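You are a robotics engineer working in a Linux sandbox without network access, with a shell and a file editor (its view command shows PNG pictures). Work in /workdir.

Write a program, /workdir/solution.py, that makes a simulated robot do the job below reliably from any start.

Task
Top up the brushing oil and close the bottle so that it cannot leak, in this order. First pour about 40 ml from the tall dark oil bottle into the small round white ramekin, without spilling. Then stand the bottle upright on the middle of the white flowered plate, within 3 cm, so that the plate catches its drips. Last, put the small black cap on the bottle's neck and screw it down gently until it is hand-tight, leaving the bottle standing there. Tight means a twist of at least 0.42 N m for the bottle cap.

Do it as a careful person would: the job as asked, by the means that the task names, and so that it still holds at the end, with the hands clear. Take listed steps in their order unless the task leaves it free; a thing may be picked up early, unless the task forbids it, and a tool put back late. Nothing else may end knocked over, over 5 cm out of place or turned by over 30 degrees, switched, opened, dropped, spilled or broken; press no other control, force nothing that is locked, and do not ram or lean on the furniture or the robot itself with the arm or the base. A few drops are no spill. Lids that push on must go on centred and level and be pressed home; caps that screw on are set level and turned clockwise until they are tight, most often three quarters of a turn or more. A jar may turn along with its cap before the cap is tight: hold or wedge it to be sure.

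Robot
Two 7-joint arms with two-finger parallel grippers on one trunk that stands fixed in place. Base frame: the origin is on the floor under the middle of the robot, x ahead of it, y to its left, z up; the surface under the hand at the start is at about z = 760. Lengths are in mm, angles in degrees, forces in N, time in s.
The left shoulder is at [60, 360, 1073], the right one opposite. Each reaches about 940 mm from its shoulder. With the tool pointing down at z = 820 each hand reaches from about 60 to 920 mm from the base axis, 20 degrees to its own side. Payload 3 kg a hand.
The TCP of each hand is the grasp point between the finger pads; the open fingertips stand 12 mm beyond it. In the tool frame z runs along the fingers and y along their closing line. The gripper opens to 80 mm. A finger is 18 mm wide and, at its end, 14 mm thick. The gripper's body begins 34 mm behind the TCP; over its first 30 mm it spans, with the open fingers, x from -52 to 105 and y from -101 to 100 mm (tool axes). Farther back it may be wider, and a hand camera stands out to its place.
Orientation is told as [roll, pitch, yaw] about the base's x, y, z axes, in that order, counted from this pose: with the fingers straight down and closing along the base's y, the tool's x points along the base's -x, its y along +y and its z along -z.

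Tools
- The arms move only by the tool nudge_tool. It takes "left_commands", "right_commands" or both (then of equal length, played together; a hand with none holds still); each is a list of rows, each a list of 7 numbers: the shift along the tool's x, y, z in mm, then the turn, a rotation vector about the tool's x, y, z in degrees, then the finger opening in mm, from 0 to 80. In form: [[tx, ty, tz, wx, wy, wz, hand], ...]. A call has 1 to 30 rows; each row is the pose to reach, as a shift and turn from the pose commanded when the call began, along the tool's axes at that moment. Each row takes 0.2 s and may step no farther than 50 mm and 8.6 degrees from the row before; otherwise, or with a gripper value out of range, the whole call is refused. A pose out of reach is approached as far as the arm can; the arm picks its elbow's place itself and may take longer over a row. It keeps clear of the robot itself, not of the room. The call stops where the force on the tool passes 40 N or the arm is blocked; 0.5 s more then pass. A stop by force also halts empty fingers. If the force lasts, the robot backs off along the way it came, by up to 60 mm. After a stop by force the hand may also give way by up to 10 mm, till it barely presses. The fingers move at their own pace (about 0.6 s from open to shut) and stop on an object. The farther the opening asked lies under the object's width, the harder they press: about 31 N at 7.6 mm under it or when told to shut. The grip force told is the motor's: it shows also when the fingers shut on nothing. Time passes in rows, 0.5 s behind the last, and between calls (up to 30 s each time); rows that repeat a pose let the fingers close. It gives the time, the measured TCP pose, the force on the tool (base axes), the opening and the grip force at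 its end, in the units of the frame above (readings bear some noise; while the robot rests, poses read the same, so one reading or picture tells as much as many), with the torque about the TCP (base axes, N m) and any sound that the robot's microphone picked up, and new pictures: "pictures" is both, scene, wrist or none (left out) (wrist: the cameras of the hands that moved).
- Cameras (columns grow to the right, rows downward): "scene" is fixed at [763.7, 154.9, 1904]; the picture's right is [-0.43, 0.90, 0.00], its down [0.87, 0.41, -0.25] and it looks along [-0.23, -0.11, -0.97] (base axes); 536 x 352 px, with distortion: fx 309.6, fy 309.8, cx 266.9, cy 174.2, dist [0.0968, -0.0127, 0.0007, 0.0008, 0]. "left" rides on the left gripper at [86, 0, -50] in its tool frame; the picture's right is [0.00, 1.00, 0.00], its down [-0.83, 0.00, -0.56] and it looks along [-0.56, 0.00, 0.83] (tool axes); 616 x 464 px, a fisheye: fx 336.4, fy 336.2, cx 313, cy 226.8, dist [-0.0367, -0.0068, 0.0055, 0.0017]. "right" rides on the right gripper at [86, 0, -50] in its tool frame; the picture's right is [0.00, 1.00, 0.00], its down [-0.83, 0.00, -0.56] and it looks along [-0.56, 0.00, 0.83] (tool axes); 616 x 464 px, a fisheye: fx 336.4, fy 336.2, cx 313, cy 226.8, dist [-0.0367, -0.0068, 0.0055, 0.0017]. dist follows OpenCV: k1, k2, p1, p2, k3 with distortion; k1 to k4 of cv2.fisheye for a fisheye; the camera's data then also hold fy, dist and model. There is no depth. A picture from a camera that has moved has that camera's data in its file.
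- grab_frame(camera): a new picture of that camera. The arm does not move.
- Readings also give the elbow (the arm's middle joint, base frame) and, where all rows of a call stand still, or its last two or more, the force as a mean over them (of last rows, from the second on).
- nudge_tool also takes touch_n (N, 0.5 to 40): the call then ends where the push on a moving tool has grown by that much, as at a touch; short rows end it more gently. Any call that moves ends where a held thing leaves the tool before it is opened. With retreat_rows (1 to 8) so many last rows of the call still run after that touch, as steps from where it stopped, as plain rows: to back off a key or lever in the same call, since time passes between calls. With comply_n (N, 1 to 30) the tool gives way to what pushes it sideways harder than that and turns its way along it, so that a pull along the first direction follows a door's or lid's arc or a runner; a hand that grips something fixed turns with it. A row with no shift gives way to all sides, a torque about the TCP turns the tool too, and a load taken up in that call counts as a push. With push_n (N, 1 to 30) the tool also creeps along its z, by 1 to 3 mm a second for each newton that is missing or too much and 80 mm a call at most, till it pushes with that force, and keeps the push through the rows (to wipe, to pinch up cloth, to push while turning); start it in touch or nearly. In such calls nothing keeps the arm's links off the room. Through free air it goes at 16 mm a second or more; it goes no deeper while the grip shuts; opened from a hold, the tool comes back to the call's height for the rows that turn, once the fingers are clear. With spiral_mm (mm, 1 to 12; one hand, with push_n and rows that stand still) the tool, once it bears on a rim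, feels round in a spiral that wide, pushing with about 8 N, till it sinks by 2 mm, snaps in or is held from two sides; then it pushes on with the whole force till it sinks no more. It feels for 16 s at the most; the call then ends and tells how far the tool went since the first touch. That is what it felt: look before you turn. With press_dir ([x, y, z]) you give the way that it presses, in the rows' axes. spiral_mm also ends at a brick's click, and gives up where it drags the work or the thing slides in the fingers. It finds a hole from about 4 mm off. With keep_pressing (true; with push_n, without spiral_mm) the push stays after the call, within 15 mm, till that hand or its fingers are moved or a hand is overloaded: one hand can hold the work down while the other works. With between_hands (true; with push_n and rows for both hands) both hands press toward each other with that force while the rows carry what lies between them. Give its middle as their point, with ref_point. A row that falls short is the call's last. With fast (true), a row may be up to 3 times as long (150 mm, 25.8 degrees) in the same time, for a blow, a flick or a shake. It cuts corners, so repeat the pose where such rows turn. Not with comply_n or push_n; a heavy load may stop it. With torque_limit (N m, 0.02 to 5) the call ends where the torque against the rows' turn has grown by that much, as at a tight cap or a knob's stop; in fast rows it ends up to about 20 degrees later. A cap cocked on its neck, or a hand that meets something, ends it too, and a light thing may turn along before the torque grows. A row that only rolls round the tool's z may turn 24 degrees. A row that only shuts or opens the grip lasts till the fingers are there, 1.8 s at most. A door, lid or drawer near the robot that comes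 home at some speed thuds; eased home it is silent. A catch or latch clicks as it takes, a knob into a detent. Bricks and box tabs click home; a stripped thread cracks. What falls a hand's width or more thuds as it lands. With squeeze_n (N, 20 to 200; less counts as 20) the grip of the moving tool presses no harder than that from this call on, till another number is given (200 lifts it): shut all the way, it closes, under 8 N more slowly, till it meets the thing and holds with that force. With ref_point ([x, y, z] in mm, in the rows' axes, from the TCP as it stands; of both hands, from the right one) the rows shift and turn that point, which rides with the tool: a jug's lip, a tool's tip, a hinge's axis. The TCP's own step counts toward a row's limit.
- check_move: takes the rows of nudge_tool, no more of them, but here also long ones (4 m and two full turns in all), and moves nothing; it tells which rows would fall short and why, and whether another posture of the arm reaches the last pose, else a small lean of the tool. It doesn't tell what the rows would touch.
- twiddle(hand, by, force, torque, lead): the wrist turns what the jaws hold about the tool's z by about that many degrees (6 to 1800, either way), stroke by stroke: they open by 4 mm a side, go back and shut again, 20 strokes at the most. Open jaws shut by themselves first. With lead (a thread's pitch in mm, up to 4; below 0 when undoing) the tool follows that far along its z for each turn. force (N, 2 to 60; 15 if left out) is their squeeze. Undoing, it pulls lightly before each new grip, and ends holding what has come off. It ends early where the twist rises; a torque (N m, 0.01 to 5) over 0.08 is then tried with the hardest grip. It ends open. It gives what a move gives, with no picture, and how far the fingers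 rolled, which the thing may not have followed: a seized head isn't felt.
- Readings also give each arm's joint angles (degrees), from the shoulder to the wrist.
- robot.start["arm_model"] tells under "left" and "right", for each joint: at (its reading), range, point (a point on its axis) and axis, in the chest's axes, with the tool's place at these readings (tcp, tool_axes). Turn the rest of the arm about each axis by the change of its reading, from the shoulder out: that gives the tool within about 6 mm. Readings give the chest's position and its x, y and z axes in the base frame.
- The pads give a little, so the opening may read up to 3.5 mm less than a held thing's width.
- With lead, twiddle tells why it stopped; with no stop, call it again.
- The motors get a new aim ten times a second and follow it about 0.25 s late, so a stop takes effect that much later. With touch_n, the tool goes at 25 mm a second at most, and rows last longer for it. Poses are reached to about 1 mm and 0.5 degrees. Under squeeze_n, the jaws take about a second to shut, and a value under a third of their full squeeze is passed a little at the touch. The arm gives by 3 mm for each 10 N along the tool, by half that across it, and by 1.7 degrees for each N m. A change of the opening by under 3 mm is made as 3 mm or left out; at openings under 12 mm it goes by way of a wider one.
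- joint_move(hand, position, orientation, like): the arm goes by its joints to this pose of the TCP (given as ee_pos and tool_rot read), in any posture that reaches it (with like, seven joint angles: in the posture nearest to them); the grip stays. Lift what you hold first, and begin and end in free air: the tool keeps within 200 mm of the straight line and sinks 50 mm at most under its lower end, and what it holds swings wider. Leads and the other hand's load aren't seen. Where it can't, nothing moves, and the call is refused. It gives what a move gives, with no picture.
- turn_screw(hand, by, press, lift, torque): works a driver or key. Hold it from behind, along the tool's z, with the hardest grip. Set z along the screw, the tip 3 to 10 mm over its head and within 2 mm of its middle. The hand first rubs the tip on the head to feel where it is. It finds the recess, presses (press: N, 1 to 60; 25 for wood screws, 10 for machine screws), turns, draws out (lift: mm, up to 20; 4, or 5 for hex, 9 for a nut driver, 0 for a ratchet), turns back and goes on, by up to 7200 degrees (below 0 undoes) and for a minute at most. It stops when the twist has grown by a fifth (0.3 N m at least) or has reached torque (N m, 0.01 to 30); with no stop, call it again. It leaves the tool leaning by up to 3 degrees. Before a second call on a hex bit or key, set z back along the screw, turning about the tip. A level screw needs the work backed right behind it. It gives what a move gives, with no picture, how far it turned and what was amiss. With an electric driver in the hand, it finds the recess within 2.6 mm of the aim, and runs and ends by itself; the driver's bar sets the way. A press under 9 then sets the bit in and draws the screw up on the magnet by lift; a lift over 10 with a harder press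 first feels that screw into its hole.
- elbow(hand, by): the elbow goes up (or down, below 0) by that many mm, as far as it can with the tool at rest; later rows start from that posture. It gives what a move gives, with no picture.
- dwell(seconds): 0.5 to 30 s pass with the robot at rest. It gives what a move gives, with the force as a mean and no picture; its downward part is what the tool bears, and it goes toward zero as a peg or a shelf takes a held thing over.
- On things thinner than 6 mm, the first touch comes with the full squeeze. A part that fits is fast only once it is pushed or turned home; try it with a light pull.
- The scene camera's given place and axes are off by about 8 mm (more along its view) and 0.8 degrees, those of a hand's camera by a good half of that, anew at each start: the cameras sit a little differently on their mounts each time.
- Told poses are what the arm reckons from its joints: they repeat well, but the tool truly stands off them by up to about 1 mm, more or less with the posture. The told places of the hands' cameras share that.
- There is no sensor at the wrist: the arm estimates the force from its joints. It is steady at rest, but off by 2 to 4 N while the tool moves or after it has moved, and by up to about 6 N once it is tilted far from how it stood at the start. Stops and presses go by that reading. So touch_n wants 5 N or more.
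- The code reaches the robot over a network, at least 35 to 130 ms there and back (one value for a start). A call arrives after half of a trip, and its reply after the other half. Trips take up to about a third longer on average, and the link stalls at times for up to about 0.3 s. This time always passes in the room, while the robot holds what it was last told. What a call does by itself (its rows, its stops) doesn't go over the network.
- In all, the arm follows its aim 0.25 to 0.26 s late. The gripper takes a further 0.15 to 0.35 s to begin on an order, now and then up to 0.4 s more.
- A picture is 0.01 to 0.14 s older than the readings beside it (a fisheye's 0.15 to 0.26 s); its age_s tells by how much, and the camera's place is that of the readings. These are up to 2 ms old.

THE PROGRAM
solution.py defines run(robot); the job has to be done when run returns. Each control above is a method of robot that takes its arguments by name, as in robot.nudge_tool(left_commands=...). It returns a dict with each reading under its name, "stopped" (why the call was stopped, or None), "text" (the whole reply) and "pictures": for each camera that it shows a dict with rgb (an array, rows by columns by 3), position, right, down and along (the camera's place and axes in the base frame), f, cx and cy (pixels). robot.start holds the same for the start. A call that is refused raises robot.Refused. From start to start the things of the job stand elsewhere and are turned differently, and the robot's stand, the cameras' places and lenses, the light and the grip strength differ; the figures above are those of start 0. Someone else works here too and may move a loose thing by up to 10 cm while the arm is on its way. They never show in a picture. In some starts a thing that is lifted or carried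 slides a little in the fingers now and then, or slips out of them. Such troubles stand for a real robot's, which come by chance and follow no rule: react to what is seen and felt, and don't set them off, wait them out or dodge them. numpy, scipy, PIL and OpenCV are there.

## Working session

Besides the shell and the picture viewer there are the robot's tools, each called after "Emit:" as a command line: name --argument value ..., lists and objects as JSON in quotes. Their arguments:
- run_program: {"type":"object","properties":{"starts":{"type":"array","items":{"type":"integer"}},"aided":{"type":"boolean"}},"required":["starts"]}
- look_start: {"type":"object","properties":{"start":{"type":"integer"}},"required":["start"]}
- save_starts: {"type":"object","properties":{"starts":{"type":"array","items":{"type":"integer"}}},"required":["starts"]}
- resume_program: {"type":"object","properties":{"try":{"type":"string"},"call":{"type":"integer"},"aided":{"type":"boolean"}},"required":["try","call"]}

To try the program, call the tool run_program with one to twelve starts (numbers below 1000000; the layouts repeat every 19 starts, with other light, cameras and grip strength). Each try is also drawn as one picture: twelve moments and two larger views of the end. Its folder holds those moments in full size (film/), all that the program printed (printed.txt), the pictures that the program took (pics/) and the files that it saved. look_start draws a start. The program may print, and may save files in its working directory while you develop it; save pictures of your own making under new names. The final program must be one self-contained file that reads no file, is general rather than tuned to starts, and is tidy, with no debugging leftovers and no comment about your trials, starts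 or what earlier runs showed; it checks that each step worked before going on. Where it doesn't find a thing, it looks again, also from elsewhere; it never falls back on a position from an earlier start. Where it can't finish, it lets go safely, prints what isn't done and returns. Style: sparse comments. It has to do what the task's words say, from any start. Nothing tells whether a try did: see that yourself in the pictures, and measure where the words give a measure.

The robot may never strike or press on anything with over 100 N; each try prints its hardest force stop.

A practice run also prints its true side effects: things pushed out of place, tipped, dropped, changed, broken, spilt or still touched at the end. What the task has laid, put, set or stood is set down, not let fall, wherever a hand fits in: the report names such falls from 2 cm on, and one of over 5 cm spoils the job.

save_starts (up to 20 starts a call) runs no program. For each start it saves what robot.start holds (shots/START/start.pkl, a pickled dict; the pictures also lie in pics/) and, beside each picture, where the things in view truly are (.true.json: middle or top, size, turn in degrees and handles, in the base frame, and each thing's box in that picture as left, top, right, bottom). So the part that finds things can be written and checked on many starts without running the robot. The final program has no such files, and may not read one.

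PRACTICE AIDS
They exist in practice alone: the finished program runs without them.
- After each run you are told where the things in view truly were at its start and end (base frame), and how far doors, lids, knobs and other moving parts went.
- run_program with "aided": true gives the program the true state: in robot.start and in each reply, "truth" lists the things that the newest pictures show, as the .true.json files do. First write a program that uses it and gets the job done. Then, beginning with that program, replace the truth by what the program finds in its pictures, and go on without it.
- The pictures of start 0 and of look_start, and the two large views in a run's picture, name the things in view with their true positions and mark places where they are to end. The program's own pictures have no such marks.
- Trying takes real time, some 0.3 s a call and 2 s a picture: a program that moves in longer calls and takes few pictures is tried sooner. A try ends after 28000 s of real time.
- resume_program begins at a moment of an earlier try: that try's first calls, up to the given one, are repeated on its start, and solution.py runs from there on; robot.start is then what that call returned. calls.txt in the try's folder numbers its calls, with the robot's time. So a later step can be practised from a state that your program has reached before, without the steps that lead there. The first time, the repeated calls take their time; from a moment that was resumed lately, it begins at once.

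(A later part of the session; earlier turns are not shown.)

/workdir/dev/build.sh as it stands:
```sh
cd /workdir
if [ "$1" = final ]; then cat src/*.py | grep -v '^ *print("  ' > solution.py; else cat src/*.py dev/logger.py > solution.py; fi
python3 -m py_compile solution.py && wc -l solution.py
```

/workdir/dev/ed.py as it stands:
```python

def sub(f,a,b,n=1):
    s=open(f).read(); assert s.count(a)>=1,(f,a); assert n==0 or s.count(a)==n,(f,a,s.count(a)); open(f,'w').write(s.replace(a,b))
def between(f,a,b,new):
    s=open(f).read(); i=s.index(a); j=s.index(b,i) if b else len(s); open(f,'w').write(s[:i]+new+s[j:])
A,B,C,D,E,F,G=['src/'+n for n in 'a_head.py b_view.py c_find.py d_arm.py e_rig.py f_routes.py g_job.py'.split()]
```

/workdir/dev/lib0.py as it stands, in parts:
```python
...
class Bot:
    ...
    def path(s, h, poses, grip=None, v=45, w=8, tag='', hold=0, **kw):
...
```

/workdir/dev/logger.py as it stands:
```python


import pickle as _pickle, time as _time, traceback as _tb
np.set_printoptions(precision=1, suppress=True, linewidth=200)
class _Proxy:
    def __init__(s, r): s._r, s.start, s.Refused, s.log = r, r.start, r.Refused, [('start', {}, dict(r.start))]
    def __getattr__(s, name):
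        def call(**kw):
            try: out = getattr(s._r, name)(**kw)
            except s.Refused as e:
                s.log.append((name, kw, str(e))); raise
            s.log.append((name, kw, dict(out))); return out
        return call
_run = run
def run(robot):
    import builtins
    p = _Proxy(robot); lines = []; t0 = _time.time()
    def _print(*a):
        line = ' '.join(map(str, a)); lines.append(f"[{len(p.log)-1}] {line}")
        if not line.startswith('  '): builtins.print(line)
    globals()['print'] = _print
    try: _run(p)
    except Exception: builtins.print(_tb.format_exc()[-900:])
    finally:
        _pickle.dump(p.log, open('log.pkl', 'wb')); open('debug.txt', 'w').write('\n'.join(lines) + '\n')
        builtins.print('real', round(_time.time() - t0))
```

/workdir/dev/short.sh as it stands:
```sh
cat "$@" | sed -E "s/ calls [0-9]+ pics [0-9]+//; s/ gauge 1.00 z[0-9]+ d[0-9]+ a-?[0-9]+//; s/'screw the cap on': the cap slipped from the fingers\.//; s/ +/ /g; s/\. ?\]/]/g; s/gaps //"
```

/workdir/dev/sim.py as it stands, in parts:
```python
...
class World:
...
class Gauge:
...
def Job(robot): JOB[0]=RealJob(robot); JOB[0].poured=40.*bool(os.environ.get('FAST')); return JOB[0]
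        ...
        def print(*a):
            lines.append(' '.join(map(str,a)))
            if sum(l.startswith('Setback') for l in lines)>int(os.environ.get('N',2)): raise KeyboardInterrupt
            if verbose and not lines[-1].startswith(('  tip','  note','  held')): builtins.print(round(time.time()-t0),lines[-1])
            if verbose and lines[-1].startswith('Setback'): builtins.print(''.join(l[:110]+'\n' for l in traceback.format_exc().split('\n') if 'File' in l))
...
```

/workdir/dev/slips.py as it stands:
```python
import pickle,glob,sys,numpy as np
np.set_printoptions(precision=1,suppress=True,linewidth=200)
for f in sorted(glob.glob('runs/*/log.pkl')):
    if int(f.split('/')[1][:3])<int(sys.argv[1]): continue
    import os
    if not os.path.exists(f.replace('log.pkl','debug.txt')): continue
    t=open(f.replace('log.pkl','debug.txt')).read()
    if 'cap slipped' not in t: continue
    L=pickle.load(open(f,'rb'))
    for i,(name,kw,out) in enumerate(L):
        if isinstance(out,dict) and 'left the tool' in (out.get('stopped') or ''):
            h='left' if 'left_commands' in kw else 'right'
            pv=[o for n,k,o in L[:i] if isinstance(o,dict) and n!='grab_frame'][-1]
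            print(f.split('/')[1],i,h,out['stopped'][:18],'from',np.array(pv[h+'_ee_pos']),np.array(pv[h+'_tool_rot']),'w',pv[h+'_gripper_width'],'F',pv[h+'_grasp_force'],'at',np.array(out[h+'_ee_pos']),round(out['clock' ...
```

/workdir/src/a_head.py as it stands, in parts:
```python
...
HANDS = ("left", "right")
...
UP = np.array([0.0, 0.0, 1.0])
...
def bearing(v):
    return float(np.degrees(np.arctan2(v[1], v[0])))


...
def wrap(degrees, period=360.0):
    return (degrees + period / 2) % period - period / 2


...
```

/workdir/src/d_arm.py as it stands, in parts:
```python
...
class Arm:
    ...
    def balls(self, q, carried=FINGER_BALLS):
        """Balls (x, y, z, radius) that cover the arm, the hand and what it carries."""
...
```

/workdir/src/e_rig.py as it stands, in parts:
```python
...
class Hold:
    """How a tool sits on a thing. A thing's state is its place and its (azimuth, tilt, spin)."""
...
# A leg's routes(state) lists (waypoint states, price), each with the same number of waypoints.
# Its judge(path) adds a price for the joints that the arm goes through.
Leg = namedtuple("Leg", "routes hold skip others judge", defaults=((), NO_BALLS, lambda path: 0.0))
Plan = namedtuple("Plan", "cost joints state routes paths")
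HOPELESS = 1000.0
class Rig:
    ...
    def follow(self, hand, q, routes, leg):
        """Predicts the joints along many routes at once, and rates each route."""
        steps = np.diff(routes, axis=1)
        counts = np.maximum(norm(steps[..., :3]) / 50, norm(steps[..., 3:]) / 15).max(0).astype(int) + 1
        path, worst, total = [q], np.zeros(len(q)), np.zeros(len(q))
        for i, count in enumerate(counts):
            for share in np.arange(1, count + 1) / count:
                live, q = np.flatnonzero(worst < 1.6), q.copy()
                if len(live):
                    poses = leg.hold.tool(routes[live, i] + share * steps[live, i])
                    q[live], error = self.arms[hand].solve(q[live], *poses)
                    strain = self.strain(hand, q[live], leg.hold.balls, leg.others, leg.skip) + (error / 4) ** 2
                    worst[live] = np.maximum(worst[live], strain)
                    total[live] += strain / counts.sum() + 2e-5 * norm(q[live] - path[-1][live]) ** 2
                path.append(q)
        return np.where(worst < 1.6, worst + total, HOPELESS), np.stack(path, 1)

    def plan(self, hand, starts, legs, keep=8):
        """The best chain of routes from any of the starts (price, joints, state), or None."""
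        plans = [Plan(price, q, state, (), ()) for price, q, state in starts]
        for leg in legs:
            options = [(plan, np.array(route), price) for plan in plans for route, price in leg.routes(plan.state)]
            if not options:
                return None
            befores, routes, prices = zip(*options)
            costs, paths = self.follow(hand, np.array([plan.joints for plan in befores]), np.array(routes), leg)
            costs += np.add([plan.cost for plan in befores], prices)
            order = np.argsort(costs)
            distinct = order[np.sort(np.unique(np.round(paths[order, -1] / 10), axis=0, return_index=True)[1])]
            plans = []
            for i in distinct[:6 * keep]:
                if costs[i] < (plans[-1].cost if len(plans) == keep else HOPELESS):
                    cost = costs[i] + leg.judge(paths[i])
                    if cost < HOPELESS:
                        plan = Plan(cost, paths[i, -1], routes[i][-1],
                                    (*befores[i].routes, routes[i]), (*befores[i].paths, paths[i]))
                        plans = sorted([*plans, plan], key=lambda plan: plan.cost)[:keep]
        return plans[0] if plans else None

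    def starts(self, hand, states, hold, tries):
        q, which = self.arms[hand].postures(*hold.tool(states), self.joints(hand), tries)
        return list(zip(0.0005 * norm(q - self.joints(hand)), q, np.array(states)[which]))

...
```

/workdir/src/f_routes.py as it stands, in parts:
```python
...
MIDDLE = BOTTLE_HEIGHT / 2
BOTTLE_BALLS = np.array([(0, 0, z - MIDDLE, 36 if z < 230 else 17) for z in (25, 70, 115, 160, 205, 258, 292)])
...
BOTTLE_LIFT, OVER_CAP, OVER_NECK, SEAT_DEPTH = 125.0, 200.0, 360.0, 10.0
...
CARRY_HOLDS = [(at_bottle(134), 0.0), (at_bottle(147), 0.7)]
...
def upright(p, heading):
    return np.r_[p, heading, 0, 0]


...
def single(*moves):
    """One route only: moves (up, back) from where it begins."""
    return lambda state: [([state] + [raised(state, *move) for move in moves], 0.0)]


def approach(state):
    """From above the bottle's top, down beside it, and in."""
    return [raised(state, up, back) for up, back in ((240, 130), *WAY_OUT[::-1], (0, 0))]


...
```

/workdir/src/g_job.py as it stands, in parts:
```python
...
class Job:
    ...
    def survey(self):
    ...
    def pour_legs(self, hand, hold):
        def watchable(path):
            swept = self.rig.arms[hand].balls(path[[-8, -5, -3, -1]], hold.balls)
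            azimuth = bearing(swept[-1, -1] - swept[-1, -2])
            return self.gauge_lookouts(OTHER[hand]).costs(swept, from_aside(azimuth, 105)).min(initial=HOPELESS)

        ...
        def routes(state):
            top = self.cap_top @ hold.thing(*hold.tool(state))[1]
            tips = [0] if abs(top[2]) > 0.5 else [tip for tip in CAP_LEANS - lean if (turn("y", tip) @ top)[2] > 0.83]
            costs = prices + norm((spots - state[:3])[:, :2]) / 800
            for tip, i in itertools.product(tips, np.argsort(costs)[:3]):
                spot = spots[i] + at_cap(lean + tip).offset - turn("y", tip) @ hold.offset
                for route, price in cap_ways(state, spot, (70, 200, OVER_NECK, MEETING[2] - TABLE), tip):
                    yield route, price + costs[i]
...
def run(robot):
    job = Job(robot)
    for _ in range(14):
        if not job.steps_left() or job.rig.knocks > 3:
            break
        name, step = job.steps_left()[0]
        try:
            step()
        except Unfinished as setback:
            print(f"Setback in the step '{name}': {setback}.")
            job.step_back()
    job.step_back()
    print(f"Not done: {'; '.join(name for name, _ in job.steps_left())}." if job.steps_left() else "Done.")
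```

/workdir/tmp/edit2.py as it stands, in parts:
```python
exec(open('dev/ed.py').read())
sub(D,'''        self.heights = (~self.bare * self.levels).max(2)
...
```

```bash
cd /workdir; sleep 570; sh dev/short.sh tmp/s0.txt tmp/s1.txt | grep -v "^0 " | awk '!/^1 / || $2>14'
```

```text
2 0 29s [18. 20] rr h44 moved ramekin [ 343. -317] Done.
2 1 21s [18. 26] rr h46 moved ramekin [ 344. -498] Done.
2 2 42s [12. 17] rcr h44 moved ramekin [ 317. -181] Done.
2 3 30s [25. 24] rr h44 moved ramekin [ 273. -427] Done.
2 4 30s [10. 20] rr h44 moved ramekin [ 341. -242] Done.
2 5 28s [25. 26] lr h121 moved ramekin [ 360. -167] Done.
2 6 141s [12. 28] lrcrccr h121 moved ramekin [ 294. -122] Done.
2 7 33s [22. 26] rr h44 moved ramekin [ 337. -184] Done.
2 8 24s [16. 19] lr h44 moved ramekin [ 294. -424] Done.
2 9 24s [ 9. 18] ll h121 moved ramekin [ 315. -151] Done.
2 10 34s [16. 23] lr h44 moved ramekin [ 350. -490] Done.
2 11 26s [17. 18] rr h44 moved ramekin [ 351. -390] Done.
2 12 40s [13. 29] lcr h44 moved ramekin [ 311. -130] Done.
2 13 33s [16. 18] rl h44 moved ramekin [ 301. -420] Done.
2 14 36s [16. 17] rr h44 moved ramekin [ 374. -345] Done.
2 15 38s [20. 23] lr h44 moved ramekin [ 490. -379] Done.
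2 16 49s [10. 26] rr h44 moved ramekin [303. -64] Done.
2 17 32s [22. 14] rr h44 moved ramekin [ 266. -389] Done.
2 18 26s [ 9. 24] lr h44 moved ramekin [289. -15] Done.
4 0 35s [18. 26] rr h44 moved cap [806. 191] Done.
4 1 26s [ 2. 11] rr h44 moved cap [735. 87] Done.
4 2 63s [ 6. 29] rcr h44 moved cap [841. 34] 'screw the cap on': the cap is out of reach. Done.
4 3 33s [22. 18] rr h44 moved cap [822. -39] Done.
4 4 40s [10. 29] rr h44 moved cap [738. 100] Done.
4 5 79s [26. 43] lr h55 moved cap [777. 171] 'screw the cap on': the cap is out of reach. 'screw the cap on': the cap is out of reach. GAVE UP
4 6 67s [11. 29] llclr h44 moved cap [848. 156] 'screw the cap on': the cap is out of reach. Done.
4 7 94s [ 4. 29] rrcr h44 moved cap [846. 190] drawn 'screw the cap on': the cap is out of reach. Done.
1 15 49s [20. 23] llr h51 moved bottle [732. -3] Done.
1 16 53s [10. 26] rrr h44 moved bottle [863. -22] Done.
1 17 46s [ 1. 14] rrr h44 moved bottle [879. 18] Done.
1 18 64s [18. 26] lrcr h44 moved bottle [875. -6] Done.
3 0 32s [18. 20] rr h44 moved plate [386. 122] Done.
3 1 23s [18. 18] rr h44 moved plate [ 433. -182] Done.
3 2 39s [15. 23] rr h44 moved plate [581. -75] Done.
3 3 35s [19. 26] rl h44 moved plate [377. -95] Done.
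3 4 38s [14. 22] rr h44 moved plate [468. -86] Done.
3 5 31s [25. 26] lr h55 moved plate [344. -10] Done.
3 6 50s [11. 24] lcl h44 moved plate [612. 142] Done.
3 7 33s [22. 24] rr h44 moved plate [496. -68] Done.
3 8 23s [16. 26] lr h44 moved plate [429. -33] Done.
3 9 23s [22. 18] lr h77 moved plate [524. -95] Done.
3 10 51s [16. 26] lcr h44 moved plate [558. 5] Done.
3 11 25s [16. 24] rr h44 moved plate [442. -94] Done.
3 12 57s [18. 29] llclr h55 moved plate [624. 29] Done.
3 13 33s [16. 16] rl h44 moved plate [ 330. -119] Done.
3 14 34s [16. 20] rr h44 moved plate [ 359. -112] Done.
3 15 30s [20. 20] lr h51 moved plate [566. -61] Done.
3 16 45s [10. 24] rr h44 moved plate [578. -34] Done.
3 17 36s [20. 18] rl h44 moved plate [467. 6] Done.
3 18 32s [20. 20] lr h55 moved plate [564. -88] Done.
7 0 36s [18. 20] rr h44 moved ramekin [ 383. -183] Done.
7 1 25s [18. 26] rr h44 moved ramekin [ 531. -477] Done.
7 2 51s [12. 29] rcr h44 moved ramekin [ 401. -152] Done.
7 3 39s [20. 24] rr h44 moved ramekin [ 292. -422] Done.
```

```bash
cd /workdir && pkill -f dev/sim.py; export OMP_NUM_THREADS=1 OPENBLAS_NUM_THREADS=1; python3 - <<'E'
exec(open('dev/ed.py').read())
sub(E,'''# Its judge(path) adds a price for the joints that the arm goes through.''','''# Its judge(postures) adds a price for the arm's joints at the waypoints.''')
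sub(E,'lambda path: 0.0','lambda postures: 0.0')
sub(E,'''        """Predicts the joints along many routes at once, and rates each route."""''','''        """Rates many routes at once. Gives their costs, the joints along them and the joints at their waypoints."""''')
sub(E,'''        return np.where(worst < 1.6, worst + total, HOPELESS), np.stack(path, 1)
''','''        paths = np.stack(path, 1)
        return np.where(worst < 1.6, worst + total, HOPELESS), paths, paths[:, counts.cumsum()]
''')
sub(E,'costs, paths = self.follow(hand, np.array([plan.joints for plan in befores]), np.array(routes), leg)','''joints = np.array([plan.joints for plan in befores])
            costs, paths, postures = self.follow(hand, joints, np.array(routes), leg)''')
sub(E,'leg.judge(paths[i])','leg.judge(postures[i])')
sub(G,'''        def watchable(path):
            swept = self.rig.arms[hand].balls(path[[-8, -5, -3, -1]], hold.balls)''','''        def watchable(postures):
            swept = self.rig.arms[hand].balls(postures[[-6, -5, -3, -1]], hold.balls)''')
E
python3 dev/sim.py 0 16 1 12 9 > tmp/o.txt & python3 dev/sim.py 0 18 2 6 > tmp/o2.txt; wait; sh dev/short.sh tmp/o.txt tmp/o2.txt;  grep -h -E "plan 5|grasp" runs/028_start130/debug.txt runs/026_start111/debug.txt
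```

```text
0 16 48s [ 9. 18] rl h44 Done.
0 1 23s [18. 26] rr h44 Done.
0 12 43s [13. 29] lcr h55 Done.
0 9 24s [ 9. 18] ll h77 Done.
0 18 52s [ 9. 26] lcl h55 Done.
0 2 54s [12. 29] rcr h44 Done.
0 6 40s [ 2. 29] lcr h44 Done.
[16]   grasp left 134.0 [834.7 -81.1 913.   12.7   0.    0. ] 2.34
[40]   plan 5 5 1.25 [437.7 135.1 867.3 220.   98.  -40. ]
[166]   grasp right 188.0 [525.5  10.9 918.  -15.    0.    0. ] 0.12
[16]   grasp left 134.0 [833.5 -81.  913.   17.3   0.    0. ] 2.16
[40]   plan 5 5 1.24 [ 394.1 -106.9  867.3  120.    98.   -40. ]
[174]   grasp right 188.0 [524.8   8.  918.  -44.8   0.    0. ] 0.11
```

```bash
cd /workdir && export OMP_NUM_THREADS=1 OPENBLAS_NUM_THREADS=1 && cat > dev/e47.py <<'E'
import sys
args=sys.argv[1:]
exec(open('dev/sim.py').read().split("if __name__")[0])
for k in map(int,args):
    W=World(k,0); print=lambda *a:None
    job=Job(W); job.free_cap=lambda:None; job.survey(); print=builtins.print; rig=job.rig
    for skew in (0,13,-13):
      for hand,(hold,price),quarter in itertools.product(HANDS,CARRY_HOLDS[:1],range(0,360,90)):
        way=approach(upright(job.places["bottle"]+MIDDLE*UP,wrap(job.bottle_yaw+quarter+skew)))
        if abs(wrap(way[0][3]-bearing(way[0][:3]-rig.arms[hand].shoulder)))<135:
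            lifted=Hold(hold.offset,hold.R,BOTTLE_BALLS); J=[]
            pl=job.pour_legs(hand,lifted); j0=pl[0].judge; pl[0]=pl[0]._replace(judge=lambda p:(J.append(j0(p)),J[-1])[1])
            legs=[Leg(lambda _:[(way,price)],hold,["bottle"]),Leg(single((BOTTLE_LIFT,0)),hold,["bottle"]),*pl]
            st=rig.starts(hand,way[:1],hold,200); out=[]
            for n in (2,3,4,5,7):
                J.clear(); p=rig.plan(hand,st,legs[:n]); out.append(p and round(float(p.cost),2))
                if not p: break
            if out[0]: print(k,skew,hand,round(way[0][3]),out,len(J),sum(j<1000 for j in J),p and p.routes[2][-1])
E
python3 dev/e47.py 16 > tmp/o.txt & python3 dev/e47.py 18; wait; cat tmp/o.txt
```

```text
18 0 left 32 [0.29, 1.37, 2.13, 2.19, 2.21] 33 28 [452.6  -72.91 867.29 180.    98.   -40.  ]
18 13 right 45 [0.53, 1.27, 1.62, 1.64, 1.86] 48 43 [ 372.35 -211.91  867.29  120.     98.     40.  ]
18 -13 left 19 [0.12, 1.08, 1.46, 1.48, 1.52] 48 44 [415.05  30.27 867.29 220.    98.   -40.  ]
16 -13 left 1 [0.69, 1.75, 2.08, 2.1, 2.2] 48 28 [465.7   86.2  867.29 200.    98.   -40.  ]
16 -13 right 1 [0.74, 1.57, 1.89, 1.91, 2.15] 48 38 [ 395.12 -107.7   867.29 -240.     98.     40.  ]
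```

```bash
cd /workdir && python3 - <<'E'
exec(open('dev/ed.py').read())
sub(G,'except Unfinished as setback:','except (Unfinished, ValueError, LookupError) as setback:')
E
sh dev/build.sh; cp -r src bak/src_1300; rm -rf runs/01[0-9]_*/pics runs/02[0-6]_*/pics
```

```text
1893 solution.py
```

Emit:
run_program --starts '[133,134,135,139,142,143,144,145,148,149,150,151]'

```text
start 133: the program ran to its end; ended at 329 s after 218 calls; force stops 0; side effects: none; picture: runs/029_start133/film.png
truly, at the start (base frame, mm): olive oil bottle middle [745.0, 185.0, 913.0], turned -22.0 degrees; oil dish middle [384.0, -246.0, 783.0], turned 65.0 degrees; plate top [385.0, 54.0, 765.0], turned -171.0 degrees
truly, at the end (base frame, mm): olive oil bottle middle [386.0, 55.0, 918.0], turned 15.0 degrees; oil dish middle [384.0, -246.0, 783.0], turned 65.0 degrees; plate top [385.0, 54.0, 765.0], turned -171.0 degrees; bottle cap middle [386.0, 55.0, 1066.0], turned -174.0 degrees
truly, parts that move: oven power switch turns from 0 (shut) to 90 (open) degrees: 0 at the start, 0 to 0 on the way, 0 at the end
Poured 39 ml.
The bottle stands 1 mm from the plate's middle.
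The cap is tight at 0.60 N m after 332 degrees.
The bottle stands 1 mm from the plate's middle.
Done.
real 1373

start 134: the program ran to its end; ended at 328 s after 206 calls; force stops 0; side effects: none; picture: runs/029_start134/film.png
truly, at the start (base frame, mm): olive oil bottle middle [811.0, -42.0, 913.0], turned 139.0 degrees; oil dish middle [440.0, -475.0, 783.0], turned 171.0 degrees; plate top [442.0, -88.0, 765.0], turned -10.0 degrees
truly, at the end (base frame, mm): olive oil bottle middle [441.0, -88.0, 918.0], turned -105.0 degrees; oil dish middle [440.0, -475.0, 783.0], turned 172.0 degrees; bottle cap middle [441.0, -88.0, 1066.0], turned 4.0 degrees
Poured 41 ml.
The bottle stands 2 mm from the plate's middle.
The cap is tight at 0.60 N m after 339 degrees.
The bottle stands 2 mm from the plate's middle.
Done.
real 1447

start 135: the program ran to its end; ended at 568 s after 368 calls; force stops 0; side effects: none; picture: runs/029_start135/film.png
truly, at the start (base frame, mm): olive oil bottle middle [832.0, -59.0, 913.0], turned -128.0 degrees; oil dish middle [380.0, -202.0, 783.0], turned 36.0 degrees; plate top [606.0, 11.0, 765.0], turned -155.0 degrees
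truly, at the end (base frame, mm): olive oil bottle middle [603.0, 7.0, 918.0], turned 14.0 degrees; oil dish middle [380.0, -202.0, 783.0], turned 36.0 degrees; bottle cap middle [603.0, 7.0, 1066.0], turned -144.0 degrees
Setback in the step 'pour the oil': the bottle gave only 30 ml.
Poured 39 ml.
The bottle stands 1 mm from the plate's middle.
The cap is tight at 0.60 N m after 340 degrees.
The bottle stands 6 mm from the plate's middle.
Done.
real 1829

start 139: the program ran to its end; ended at 371 s after 246 calls; force stops 0; side effects: none; picture: runs/029_start139/film.png
truly, at the start (base frame, mm): olive oil bottle middle [828.0, 52.0, 913.0], turned 111.0 degrees; oil dish middle [336.0, -211.0, 783.0], turned -105.0 degrees; plate top [628.0, 92.0, 765.0], turned -91.0 degrees
truly, at the end (base frame, mm): olive oil bottle middle [628.0, 90.0, 918.0], turned 119.0 degrees; oil dish middle [336.0, -211.0, 783.0], turned -105.0 degrees; bottle cap middle [628.0, 90.0, 1066.0], turned -108.0 degrees
Poured 40 ml.
The bottle stands 2 mm from the plate's middle.
The cap is tight at 0.60 N m after 339 degrees.
The bottle stands 1 mm from the plate's middle.
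Done.
real 1488

start 142: the program ran to its end; ended at 392 s after 248 calls; force stops 0; side effects: none; picture: runs/029_start142/film.png
truly, at the start (base frame, mm): olive oil bottle middle [773.0, -65.0, 913.0], turned 21.0 degrees; oil dish middle [370.0, -117.0, 783.0], turned -163.0 degrees; plate top [598.0, -28.0, 765.0], turned 84.0 degrees
truly, at the end (base frame, mm): olive oil bottle middle [600.0, -31.0, 918.0], turned 45.0 degrees; oil dish middle [370.0, -117.0, 783.0], turned -163.0 degrees; plate top [598.0, -28.0, 765.0], turned 84.0 degrees; bottle cap middle [600.0, -31.0, 1066.0], turned 173.0 degrees
Poured 40 ml.
The bottle stands 3 mm from the plate's middle.
The cap is tight at 0.60 N m after 359 degrees.
The bottle stands 8 mm from the plate's middle.
Done.
real 1472

start 143: the program ran to its end; ended at 373 s after 245 calls; force stops 0; side effects: none; picture: runs/029_start143/film.png
truly, at the start (base frame, mm): olive oil bottle middle [840.0, -42.0, 913.0], turned -166.0 degrees; oil dish middle [386.0, -412.0, 783.0], turned 13.0 degrees; plate top [485.0, 25.0, 765.0], turned -74.0 degrees; mozzarella piece middle [621.0, -313.0, 801.0], turned -56.0 degrees; mozzarella piece middle [582.0, -294.0, 794.0], turned -80.0 degrees; mozzarella piece middle [614.0, -342.0, 805.0], turned -89.0 degrees; mozzarella piece middle [584.0, -319.0, 795.0], turned -87.0 degrees; square bowl middle [634.0, -285.0, 804.0], turned -90.0 degrees; mozzarella piece middle [603.0, -292.0, 791.0], turned -92.0 degrees; mozzarella piece middle [599.0, -264.0, 790.0], turned -100.0 degrees; mozzarella piece middle [638.0, -348.0, 798.0], turned -91.0 degrees; mozzarella piece middle [597.0, -335.0,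 784.0], turned -98.0 degrees; mozzarella piece middle [660.0, -320.0, 795.0], turned -106.0 degrees; mozzarella piece middle [628.0, -313.0, 786.0], turned -84.0 degrees; mozzarella piece middle [613.0, -285.0, 778.0], turned -104.0 degrees; mozzarella piece middle [670.0, -293.0, 787.0], turned -174.0 degrees
truly, at the end (base frame, mm): olive oil bottle middle [487.0, 27.0, 918.0], turned -120.0 degrees; oil dish middle [386.0, -412.0, 783.0], turned 13.0 degrees; plate top [485.0, 25.0, 765.0], turned -74.0 degrees; bottle cap middle [487.0, 27.0, 1066.0], turned -110.0 degrees; mozzarella piece middle [621.0, -313.0, 801.0], turned -56.0 degrees; mozzarella piece middle [582.0, -294.0, 794.0], turned -80.0 degrees; mozzarella piece middle [614.0, -342.0, 805.0], turned -89.0 degrees; mozzarella piece middle [584.0, -319.0, 795.0], turned -87.0 degrees; square bowl middle [634.0, -285.0, 804.0], turned -90.0 degrees; mozzarella piece middle [603.0, -292.0, 791.0], turned -92.0 degrees; mozzarella piece middle [599.0, -264.0, 790.0], turned -100.0 degrees; mozzarella piece middle [638.0, -348.0, 798.0], turned -91.0 degrees; mozzarella piece middle [597.0, -335.0, 784.0], turned -98.0 degrees; mozzarella piece middle [660.0, -320.0, 795.0], turned -106.0 degrees; mozzarella piece middle [628.0, -313.0, 786.0], turned -84.0 degrees; mozzarella piece middle [613.0, -285.0, 778.0], turned -104.0 degrees
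Poured 39 ml.
The bottle stands 1 mm from the plate's middle.
The cap is tight at 0.60 N m after 346 degrees.
The bottle stands 3 mm from the plate's middle.
Done.
real 1491

start 144: the program ran to its end; ended at 453 s after 275 calls; force stops 0; side effects: none; picture: runs/029_start144/film.png
truly, at the start (base frame, mm): olive oil bottle middle [797.0, -65.0, 913.0], turned 45.0 degrees; oil dish middle [403.0, -442.0, 783.0], turned -42.0 degrees; plate top [494.0, -72.0, 765.0], turned -93.0 degrees
truly, at the end (base frame, mm): olive oil bottle middle [493.0, -72.0, 918.0], turned -45.0 degrees; oil dish middle [403.0, -442.0, 783.0], turned -42.0 degrees; bottle cap middle [493.0, -72.0, 1066.0], turned -126.0 degrees
Poured 39 ml.
The bottle stands 3 mm from the plate's middle.
The cap is tight at 0.60 N m after 360 degrees.
The bottle stands 3 mm from the plate's middle.
Done.
real 1586

start 145: the program ran to its end; ended at 436 s after 271 calls; force stops 0; side effects: none; picture: runs/029_start145/film.png
truly, at the start (base frame, mm): olive oil bottle middle [851.0, -31.0, 913.0], turned 112.0 degrees; oil dish middle [334.0, -206.0, 783.0], turned -173.0 degrees; plate top [547.0, 19.0, 765.0], turned 40.0 degrees; mozzarella piece middle [632.0, -295.0, 794.0], turned -80.0 degrees; mozzarella piece middle [634.0, -319.0, 795.0], turned -87.0 degrees
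truly, at the end (base frame, mm): olive oil bottle middle [548.0, 17.0, 918.0], turned 120.0 degrees; oil dish middle [334.0, -206.0, 783.0], turned -173.0 degrees; bottle cap middle [548.0, 17.0, 1066.0], turned -44.0 degrees; mozzarella piece middle [632.0, -295.0, 794.0], turned -80.0 degrees; mozzarella piece middle [634.0, -319.0, 795.0], turned -87.0 degrees
Poured 40 ml.
The bottle stands 2 mm from the plate's middle.
The cap is tight at 0.60 N m after 342 degrees.
The bottle stands 4 mm from the plate's middle.
Done.
real 1628

start 148: the program ran to its end; ended at 356 s after 236 calls; force stops 0; side effects: none; picture: runs/029_start148/film.png
truly, at the start (base frame, mm): olive oil bottle middle [699.0, 67.0, 913.0], turned -53.0 degrees; oil dish middle [430.0, -299.0, 783.0], turned -10.0 degrees; plate top [500.0, 0.0, 765.0], turned -90.0 degrees; pepper mill middle [770.0, 190.0, 850.0], turned -90.0 degrees; square bowl middle [634.0, -285.0, 804.0], turned -90.0 degrees; mozzarella piece middle [621.0, -313.0, 801.0], turned -56.0 degrees; mozzarella piece middle [582.0, -295.0, 794.0], turned -80.0 degrees; mozzarella piece middle [599.0, -265.0, 790.0], turned -100.0 degrees; salt shaker middle [790.0, 260.0, 804.0], turned -90.0 degrees; mozzarella piece middle [603.0, -292.0, 791.0], turned -92.0 degrees; mozzarella piece middle [613.0, -342.0, 805.0], turned -89.0 degrees; flour spoon middle [675.0, 260.0, 769.0], turned -87.0 degrees; mozzarella piece middle [584.0, -319.0, 795.0], turned -87.0 degrees
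truly, at the end (base frame, mm): olive oil bottle middle [503.0, -2.0, 918.0], turned -45.0 degrees; oil dish middle [430.0, -299.0, 783.0], turned -10.0 degrees; bottle cap middle [503.0, -2.0, 1066.0], turned -125.0 degrees; pepper mill middle [770.0, 190.0, 850.0], turned -90.0 degrees; square bowl middle [634.0, -285.0, 804.0], turned -90.0 degrees; mozzarella piece middle [621.0, -313.0, 801.0], turned -56.0 degrees; mozzarella piece middle [582.0, -295.0, 794.0], turned -80.0 degrees; mozzarella piece middle [599.0, -265.0, 790.0], turned -100.0 degrees; salt shaker middle [790.0, 260.0, 804.0], turned -90.0 degrees; mozzarella piece middle [603.0, -292.0, 791.0], turned -92.0 degrees; flour spoon middle [675.0, 260.0, 769.0], turned -87.0 degrees; mozzarella piece middle [613.0, -342.0, 805.0], turned -89.0 degrees
Poured 41 ml.
The bottle stands 2 mm from the plate's middle.
The cap is tight at 0.60 N m after 361 degrees.
The bottle stands 3 mm from the plate's middle.
Done.
real 1419

start 149: the program ran to its end; ended at 422 s after 291 calls; force stops 0; side effects: none; picture: runs/029_start149/film.png
truly, at the start (base frame, mm): olive oil bottle middle [833.0, -80.0, 913.0], turned 14.0 degrees; oil dish middle [314.0, 33.0, 783.0], turned 12.0 degrees; plate top [525.0, 12.0, 765.0], turned -60.0 degrees
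truly, at the end (base frame, mm): olive oil bottle middle [522.0, 8.0, 918.0], turned -104.0 degrees; oil dish middle [314.0, 33.0, 783.0], turned 12.0 degrees; plate top [525.0, 12.0, 765.0], turned -60.0 degrees; bottle cap middle [522.0, 8.0, 1066.0], turned -69.0 degrees
Poured 40 ml.
The bottle stands 3 mm from the plate's middle.
Setback in the step 'screw the cap on': the cap slipped from the fingers.
The cap is tight at 0.60 N m after 422 degrees.
The bottle stands 5 mm from the plate's middle.
Done.
real 1622

start 150: the program ran to its end; ended at 319 s after 224 calls; force stops 0; side effects: none; picture: runs/029_start150/film.png
truly, at the start (base frame, mm): olive oil bottle middle [827.0, -59.0, 913.0], turned 3.0 degrees; oil dish middle [280.0, -297.0, 783.0], turned -174.0 degrees; plate top [441.0, -86.0, 765.0], turned -113.0 degrees
truly, at the end (base frame, mm): olive oil bottle middle [441.0, -88.0, 918.0], turned 0.0 degrees; oil dish middle [280.0, -297.0, 783.0], turned -174.0 degrees; bottle cap middle [441.0, -88.0, 1066.0], turned -79.0 degrees
Poured 39 ml.
The bottle stands 2 mm from the plate's middle.
The cap is tight at 0.60 N m after 360 degrees.
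The bottle stands 2 mm from the plate's middle.
Done.
real 1385

start 151: the program ran to its end; ended at 418 s after 252 calls; force stops 0; side effects: none; picture: runs/029_start151/film.png
truly, at the start (base frame, mm): olive oil bottle middle [800.0, -24.0, 913.0], turned -148.0 degrees; oil dish middle [292.0, -72.0, 783.0], turned -68.0 degrees; plate top [556.0, 10.0, 765.0], turned 143.0 degrees; pepper mill middle [770.0, 190.0, 850.0], turned -90.0 degrees; flour spoon middle [675.0, 260.0, 769.0], turned -87.0 degrees
truly, at the end (base frame, mm): olive oil bottle middle [557.0, 6.0, 918.0], turned -135.0 degrees; oil dish middle [292.0, -72.0, 783.0], turned -68.0 degrees; plate top [556.0, 10.0, 765.0], turned 143.0 degrees; bottle cap middle [557.0, 6.0, 1066.0], turned -3.0 degrees; pepper mill middle [770.0, 190.0, 850.0], turned -90.0 degrees; flour spoon middle [675.0, 260.0, 769.0], turned -87.0 degrees
Poured 40 ml.
The bottle stands 3 mm from the plate's middle.
The cap is tight at 0.60 N m after 461 degrees.
The bottle stands 4 mm from the plate's middle.
Done.
real 1617
```

```bash
cd /workdir; awk '/ tip /{f=1} f' runs/029_start135/debug.txt | sed '/^.*Poured/q' | grep -v "note bottle" | cut -c1-110 | awk '{ if ($2=="held") printf " | %s\n",$0; else printf "%s%s",$0,($2=="tip"?"":"\n") }' | sed -E 's/ +/ /g' | awk 'NR>10' 
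```

```text
[76] tip 80.59 118.0 -0.3 15.76 0.95 | [76] held [142.6 13. 2.2 1.5 0.2] [0.88] 106
[78] tip 81.46 119.0 0.7 16.01 0.95 | [78] held [143.1 -3.9 2.3 8. 0.2] [0.85] 98
[80] tip 82.24 120.1 -0.3 15.77 0.9 | [80] held [143.7 1.4 1.7 6.7 0.3] [0.84] 100
[82] tip 82.93 121.0 -0.2 15.79 0.9 | [82] held [143.8 8.9 2. 3.5 1.4] [0.89] 110
[84] tip 83.55 121.9 0.0 15.85 0.91 | [84] held [144.6 -11. 1.6 12. 1.2] [0.89] 102
[84] slid
[86] tip 93.17 123.1 0.9 16.04 0.87 | [86] held [143.2 7.7 0.4 -8.9 -2.5] [0.86] 119
[88] tip 93.67 124.0 -0.1 15.82 0.89 | [88] held [142.1 -2. 0.1 -5.5 -2.7] [0.87] 119
[90] tip 94.17 125.0 0.3 15.91 0.89 | [90] held [142.6 6.4 -0.1 -8.7 -2.2] [0.84] 119
[92] tip 94.67 126.0 0.8 16.02 0.87 | [92] held [142.1 0.3 0.6 -5.7 -2.6] [0.89] 118
[94] tip 95.16 126.9 0.1 15.88 0.89 | [94] held [143.6 2.6 0.7 -6.3 -2.9] [0.84] 114
[96] tip 95.66 127.8 -0.2 15.8 0.87 | [96] held [143.6 1.1 0.6 -5.9 -2.5] [0.85] 111
[98] tip 96.16 128.8 -0.7 15.68 0.89 | [98] held [144. 2.9 0.4 -6.1 -2.8] [0.85] 109
[100] tip 96.66 129.8 0.7 16.01 0.87 | [100] held [143.5 3.5 -0.1 -6.2 -2.9] [0.89] 114
[102] tip 97.16 130.8 3.9 16.73 0.9 | [102] held [142. 4.9 0.2 -8.1 -3.5] [0.84] 113
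[104] tip 97.28 131.7 9.1 17.9 0.9 | [104] held [143.2 0.7 0.4 -5.7 -1.9] [0.88] 115
[106] tip 97.19 132.7 13.2 18.82 0.89 | [106] held [142.9 -0.2 0.5 -5.5 -2.2] [0.84] 108
[108] tip 97.05 133.6 16.8 19.65 0.9 | [108] held [142.4 1.8 0.4 -6.4 -3.2] [0.83] 105
[110] tip 96.99 134.5 18.5 20.03 0.88 | [110] held [144.5 -0.1 0.5 -4.6 -2.1] [0.86] 108
[112] tip 97.05 135.5 21.4 20.68 0.89 | [112] held [143.3 -3. 0.6 -4.2 -3.4] [0.87] 111
[114] tip 97.16 136.4 23.1 21.06 0.92 | [114] held [143.4 -1.7 0.5 -4.7 -2.5] [0.87] 111
[116] tip 97.27 137.4 25.2 21.54 0.89 | [116] held [143.4 2. 0.5 -6.1 -2.8] [0.88] 112
[118] tip 97.42 138.4 26.6 21.86 0.89 | [118] held [142.1 1.7 -0. -7.2 -3.6] [0.85] 114
[118] slid
[120] tip 91.67 139.5 28.3 22.25 0.89 | [120] held [142.6 -10.1 0.8 6. -1.9] [0.94] 113
[122] tip 91.81 140.5 29.6 22.55 0.92 | [122] held [145.9 -11. 0.6 8.6 -0.3] [0.92] 108
[122] slid
[123] Setback in the step 'pour the oil': the bottle gave only 30 ml.
[123] plan 2 1 0.27 [ 833.7 -60.8 1038. 90. 0. 0. ]
[128] set down bottle stopped in row 9 (right hand): the force on the tool changed by as much as was asked; 
[137] grasp left 134.0 [832.9 -58.8 913. 0.1 0. 0. ] 1.76
[162] grasp left 134.0 [832.3 -30.4 913. -2.8 0. 0. ] 1.56
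 | [183] held [134.7 6.3 4.5 -0.7 -4.5] [0.89] 164
 | [185] held [133.3 5.5 3.1 0.1 -3.1] [0.89] 167
[185] plan 5 5 1.34 [ 404.4 -45.5 867.3 -100. 98. 40. ]
[194] note ramekin (array([ 380.3, -199.8]), 0.95, 59)
 | [196] held [137.8 1. -4.5 -0.6 9. ] [0.88] 127
[197] note ramekin (array([ 379.5, -200.5]), 0.95, 59)
[200] tip 68.0 303.3 29.6 22.4 0.94 | [200] held [137.4 3.4 -4.5 -0.4 1.7] [0.88] 120
[202] tip 69.8 304.3 29.5 22.33 0.92 | [202] held [137.7 3. -4.5 -0.5 1.9] [0.76] 104
[204] tip 71.6 305.2 28.7 22.06 0.92 | [204] held [137.9 3. -4.5 -0.5 2. ] [0.75] 105
[206] tip 73.4 306.4 29.6 22.26 0.95 | [206] held [138. 3.3 -4.5 -0.8 2.3] [0.78] 111
[208] tip 75.03 307.5 29.4 22.19 0.9 | [208] held [136.3 -5.2 -4.5 4.6 -9. ] [0.55] 81
[210] tip 76.45 308.4 30.0 22.35 0.94 | [210] held [137.1 -4.7 -4.5 3.5 -9. ] [0.63] 88
[212] tip 77.7 309.4 29.7 22.29 0.92 | [212] held [137.5 4.4 -4.5 -0.7 3.7] [0.77] 109
[214] tip 78.79 310.4 29.5 22.24 0.94 | [214] held [137.2 4.4 -4.5 -0.6 2.2] [0.77] 109
[216] tip 79.75 311.3 29.6 22.26 0.94 | [216] held [137.8 4. -4.5 -0.7 1.9] [0.79] 106
[218] tip 80.59 312.3 29.5 22.23 0.92 | [218] held [136.8 4. -4.5 -1. 1.7] [0.76] 106
[220] tip 81.33 313.2 29.4 22.21 0.9 | [220] held [137.2 4.2 -4.5 -0.9 1.7] [0.77] 113
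[222] tip 81.98 314.2 29.4 22.21 0.95 | [222] held [137. 4.6 -4.5 -0.5 0.9] [0.71] 94
[224] tip 82.54 315.2 29.3 22.2 0.94 | [224] held [136.9 4.7 -4.5 -0.7 0.7] [0.67] 91
[226] tip 83.04 316.1 28.6 22.04 0.92 | [226] held [136.8 4.4 -4.5 -0.7 1.1] [0.71] 94
[228] tip 83.48 317.1 29.7 22.28 0.94 | [228] held [136.9 4.6 -4.5 -0.9 1.6] [0.72] 94
[230] tip 83.86 318.1 29.5 22.24 0.92 | [230] held [137.3 4.5 -4.5 -0.7 0.9] [0.7] 96
[232] tip 84.19 319.0 29.8 22.29 0.92 | [232] held [136.8 3.3 -4.5 -0.2 -2.5] [0.71] 93
[234] tip 84.51 320.0 29.0 22.12 0.95 | [234] held [136.8 3.3 -4.5 -0.1 -1.5] [0.76] 107
[236] tip 84.82 320.9 29.3 22.18 0.94 | [236] held [136.9 3.2 -4.5 -0.1 -2.9] [0.77] 108
[238] tip 85.14 321.9 29.0 22.11 0.92 | [238] held [136.7 3.4 -4.5 -0.3 -2.5] [0.73] 95
[240] tip 85.46 322.9 29.4 22.21 0.92 | [240] held [136.7 4.5 -4.5 -0.6 0.4] [0.73] 95
[242] tip 85.78 323.9 29.8 22.29 0.94 | [242] held [136.7 3.6 -4.5 -0.2 -2.8] [0.72] 95
[244] tip 86.09 324.8 29.4 22.22 0.94 | [244] held [137.2 3.6 -4.5 -0.1 -3.4] [0.76] 99
[246] tip 86.41 325.8 29.6 22.25 0.94 | [246] held [137.2 3.3 -4.5 -0. -3.4] [0.82] 114
[248] tip 86.72 326.8 28.9 22.11 0.89 | [248] held [136.5 3.6 -4.5 -0.3 -2.9] [0.73] 101
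[250] tip 87.04 327.7 29.6 22.25 0.94 | [250] held [136.7 4. -4.5 -0.3 -2.3] [0.72] 96
[252] tip 87.36 328.7 30.2 22.4 0.9 | [252] held [137. 3.8 -4.5 -0.3 -3.6] [0.76] 102
[254] tip 87.67 329.6 29.9 22.33 0.9 | [254] held [136.5 5.1 -4.5 -0.6 5.9] [0.78] 105
[256] tip 87.98 330.6 29.1 22.15 0.94 | [256] held [136.6 2.9 -4.5 -0. -5.6] [0.75] 98
[258] tip 88.3 331.5 30.2 22.39 0.9 | [258] held [136.7 3.1 -4.5 0. -5.1] [0.74] 99
[260] tip 88.61 332.5 33.8 23.22 0.89 | [260] held [136.7 3.2 -4.5 -0.1 -4.7] [0.75] 100
[262] tip 88.56 333.4 36.6 23.85 0.89 | [262] held [136.6 3. -4.5 -0. -5.7] [0.72] 94
[264] tip 88.42 334.4 39.2 24.43 0.89[266] tip 81.42 337.5 39.3 24.45 0.95[267] Poured 39 ml.
```

```bash
cd /workdir && for s in 149 151 150 148; do grep -E " seat | first | twiddle" runs/029_start$s/debug.txt | cut -c1-150; done; python3 dev/slips.py 29; grep -A12 slipped runs/029_start149/debug.txt | cut -c1-120
```

```text
[271]   seat -0.33328583666002487 -0.33328583666002487 [ 1.8 -1.4 -0.9] [ 0.5  0.5 -0.3]
[275]   first None 99.80023722606325 [-2.6  1.9  4.9]
[276]   twiddle the twist at the wrist rose to the torque asked for 421.80023722606325 [ 522.5    8.4 1072.1]
[230]   seat 8.800114231294629 -1.299977153699274 [-1.1 -0.3  1.6] [-0.7 -1.8 -1.3]
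[234]   first None 99.89866710082778 [-3.4 -1.3  5.6]
[235]   twiddle the twist at the wrist rose to the torque asked for 460.89866710082777 [ 557.     6.  1073.6]
[204]   seat 9.733772722259118 0.33591296049962693 [-8.4  6.5  7.4] [7.  0.3 0.3]
[208]   first None 100.19833139330487 [-5.2  2.5  5.7]
[209]   twiddle the twist at the wrist rose to the torque asked for 360.1983313933049 [ 440.8  -88.5 1068.7]
[212]   seat -0.33321346862817336 -0.33321346862817336 [-0.1  2.3  0.1] [ 0.3  0.2 -0.3]
[216]   first None 100.19877909834025 [-1.   2.4  6.1]
[217]   twiddle the twist at the wrist rose to the torque asked for 361.19877909834025 [ 502.7   -2.3 1072.4]
029_start149 219 left stopped in row 13  from [800.6  80.2 775.9] [  0.  -10.3 -39.8] w 32.4 F 44.0 at [ 797.9   78.2 1089. ] 3.1 ['heard: thud']
[219] Setback in the step 'screw the cap on': the cap slipped from the fingers.
[234]   hollow 0.01 344
[234]   note cap (array([799.8,  78.7]), 1.0, 63)
[234]   steady option right -14.5 0.08 1.18 2.06
[234]   grasp right 188.0 [521.6   8.2 918.  -14.5   0.    0. ] 0.08
[245]   note bottle (array([521.6,   8.1]), 0.99, 388)
[248]   note bottle (array([522. ,   7.7]), 0.97, 437)
[251]   note bottle (array([522.2,   7.4]), 0.99, 392)
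[254]   note bottle (array([522.1,   7.4]), 0.99, 322)
[256]   note bottle (array([521.7,   8.5]), 0.98, 196)
[258]   note plate (array([524.6,  11.6]), 0.89, 56)
[261]   cap plan left 1.92 [ 0.   0.  15.8] [799.8  78.7 960.  -40.    0.    0. ] [ 521.5    7.7 1061.   -60.     0.    
[262]   hollow -0.05 269
```

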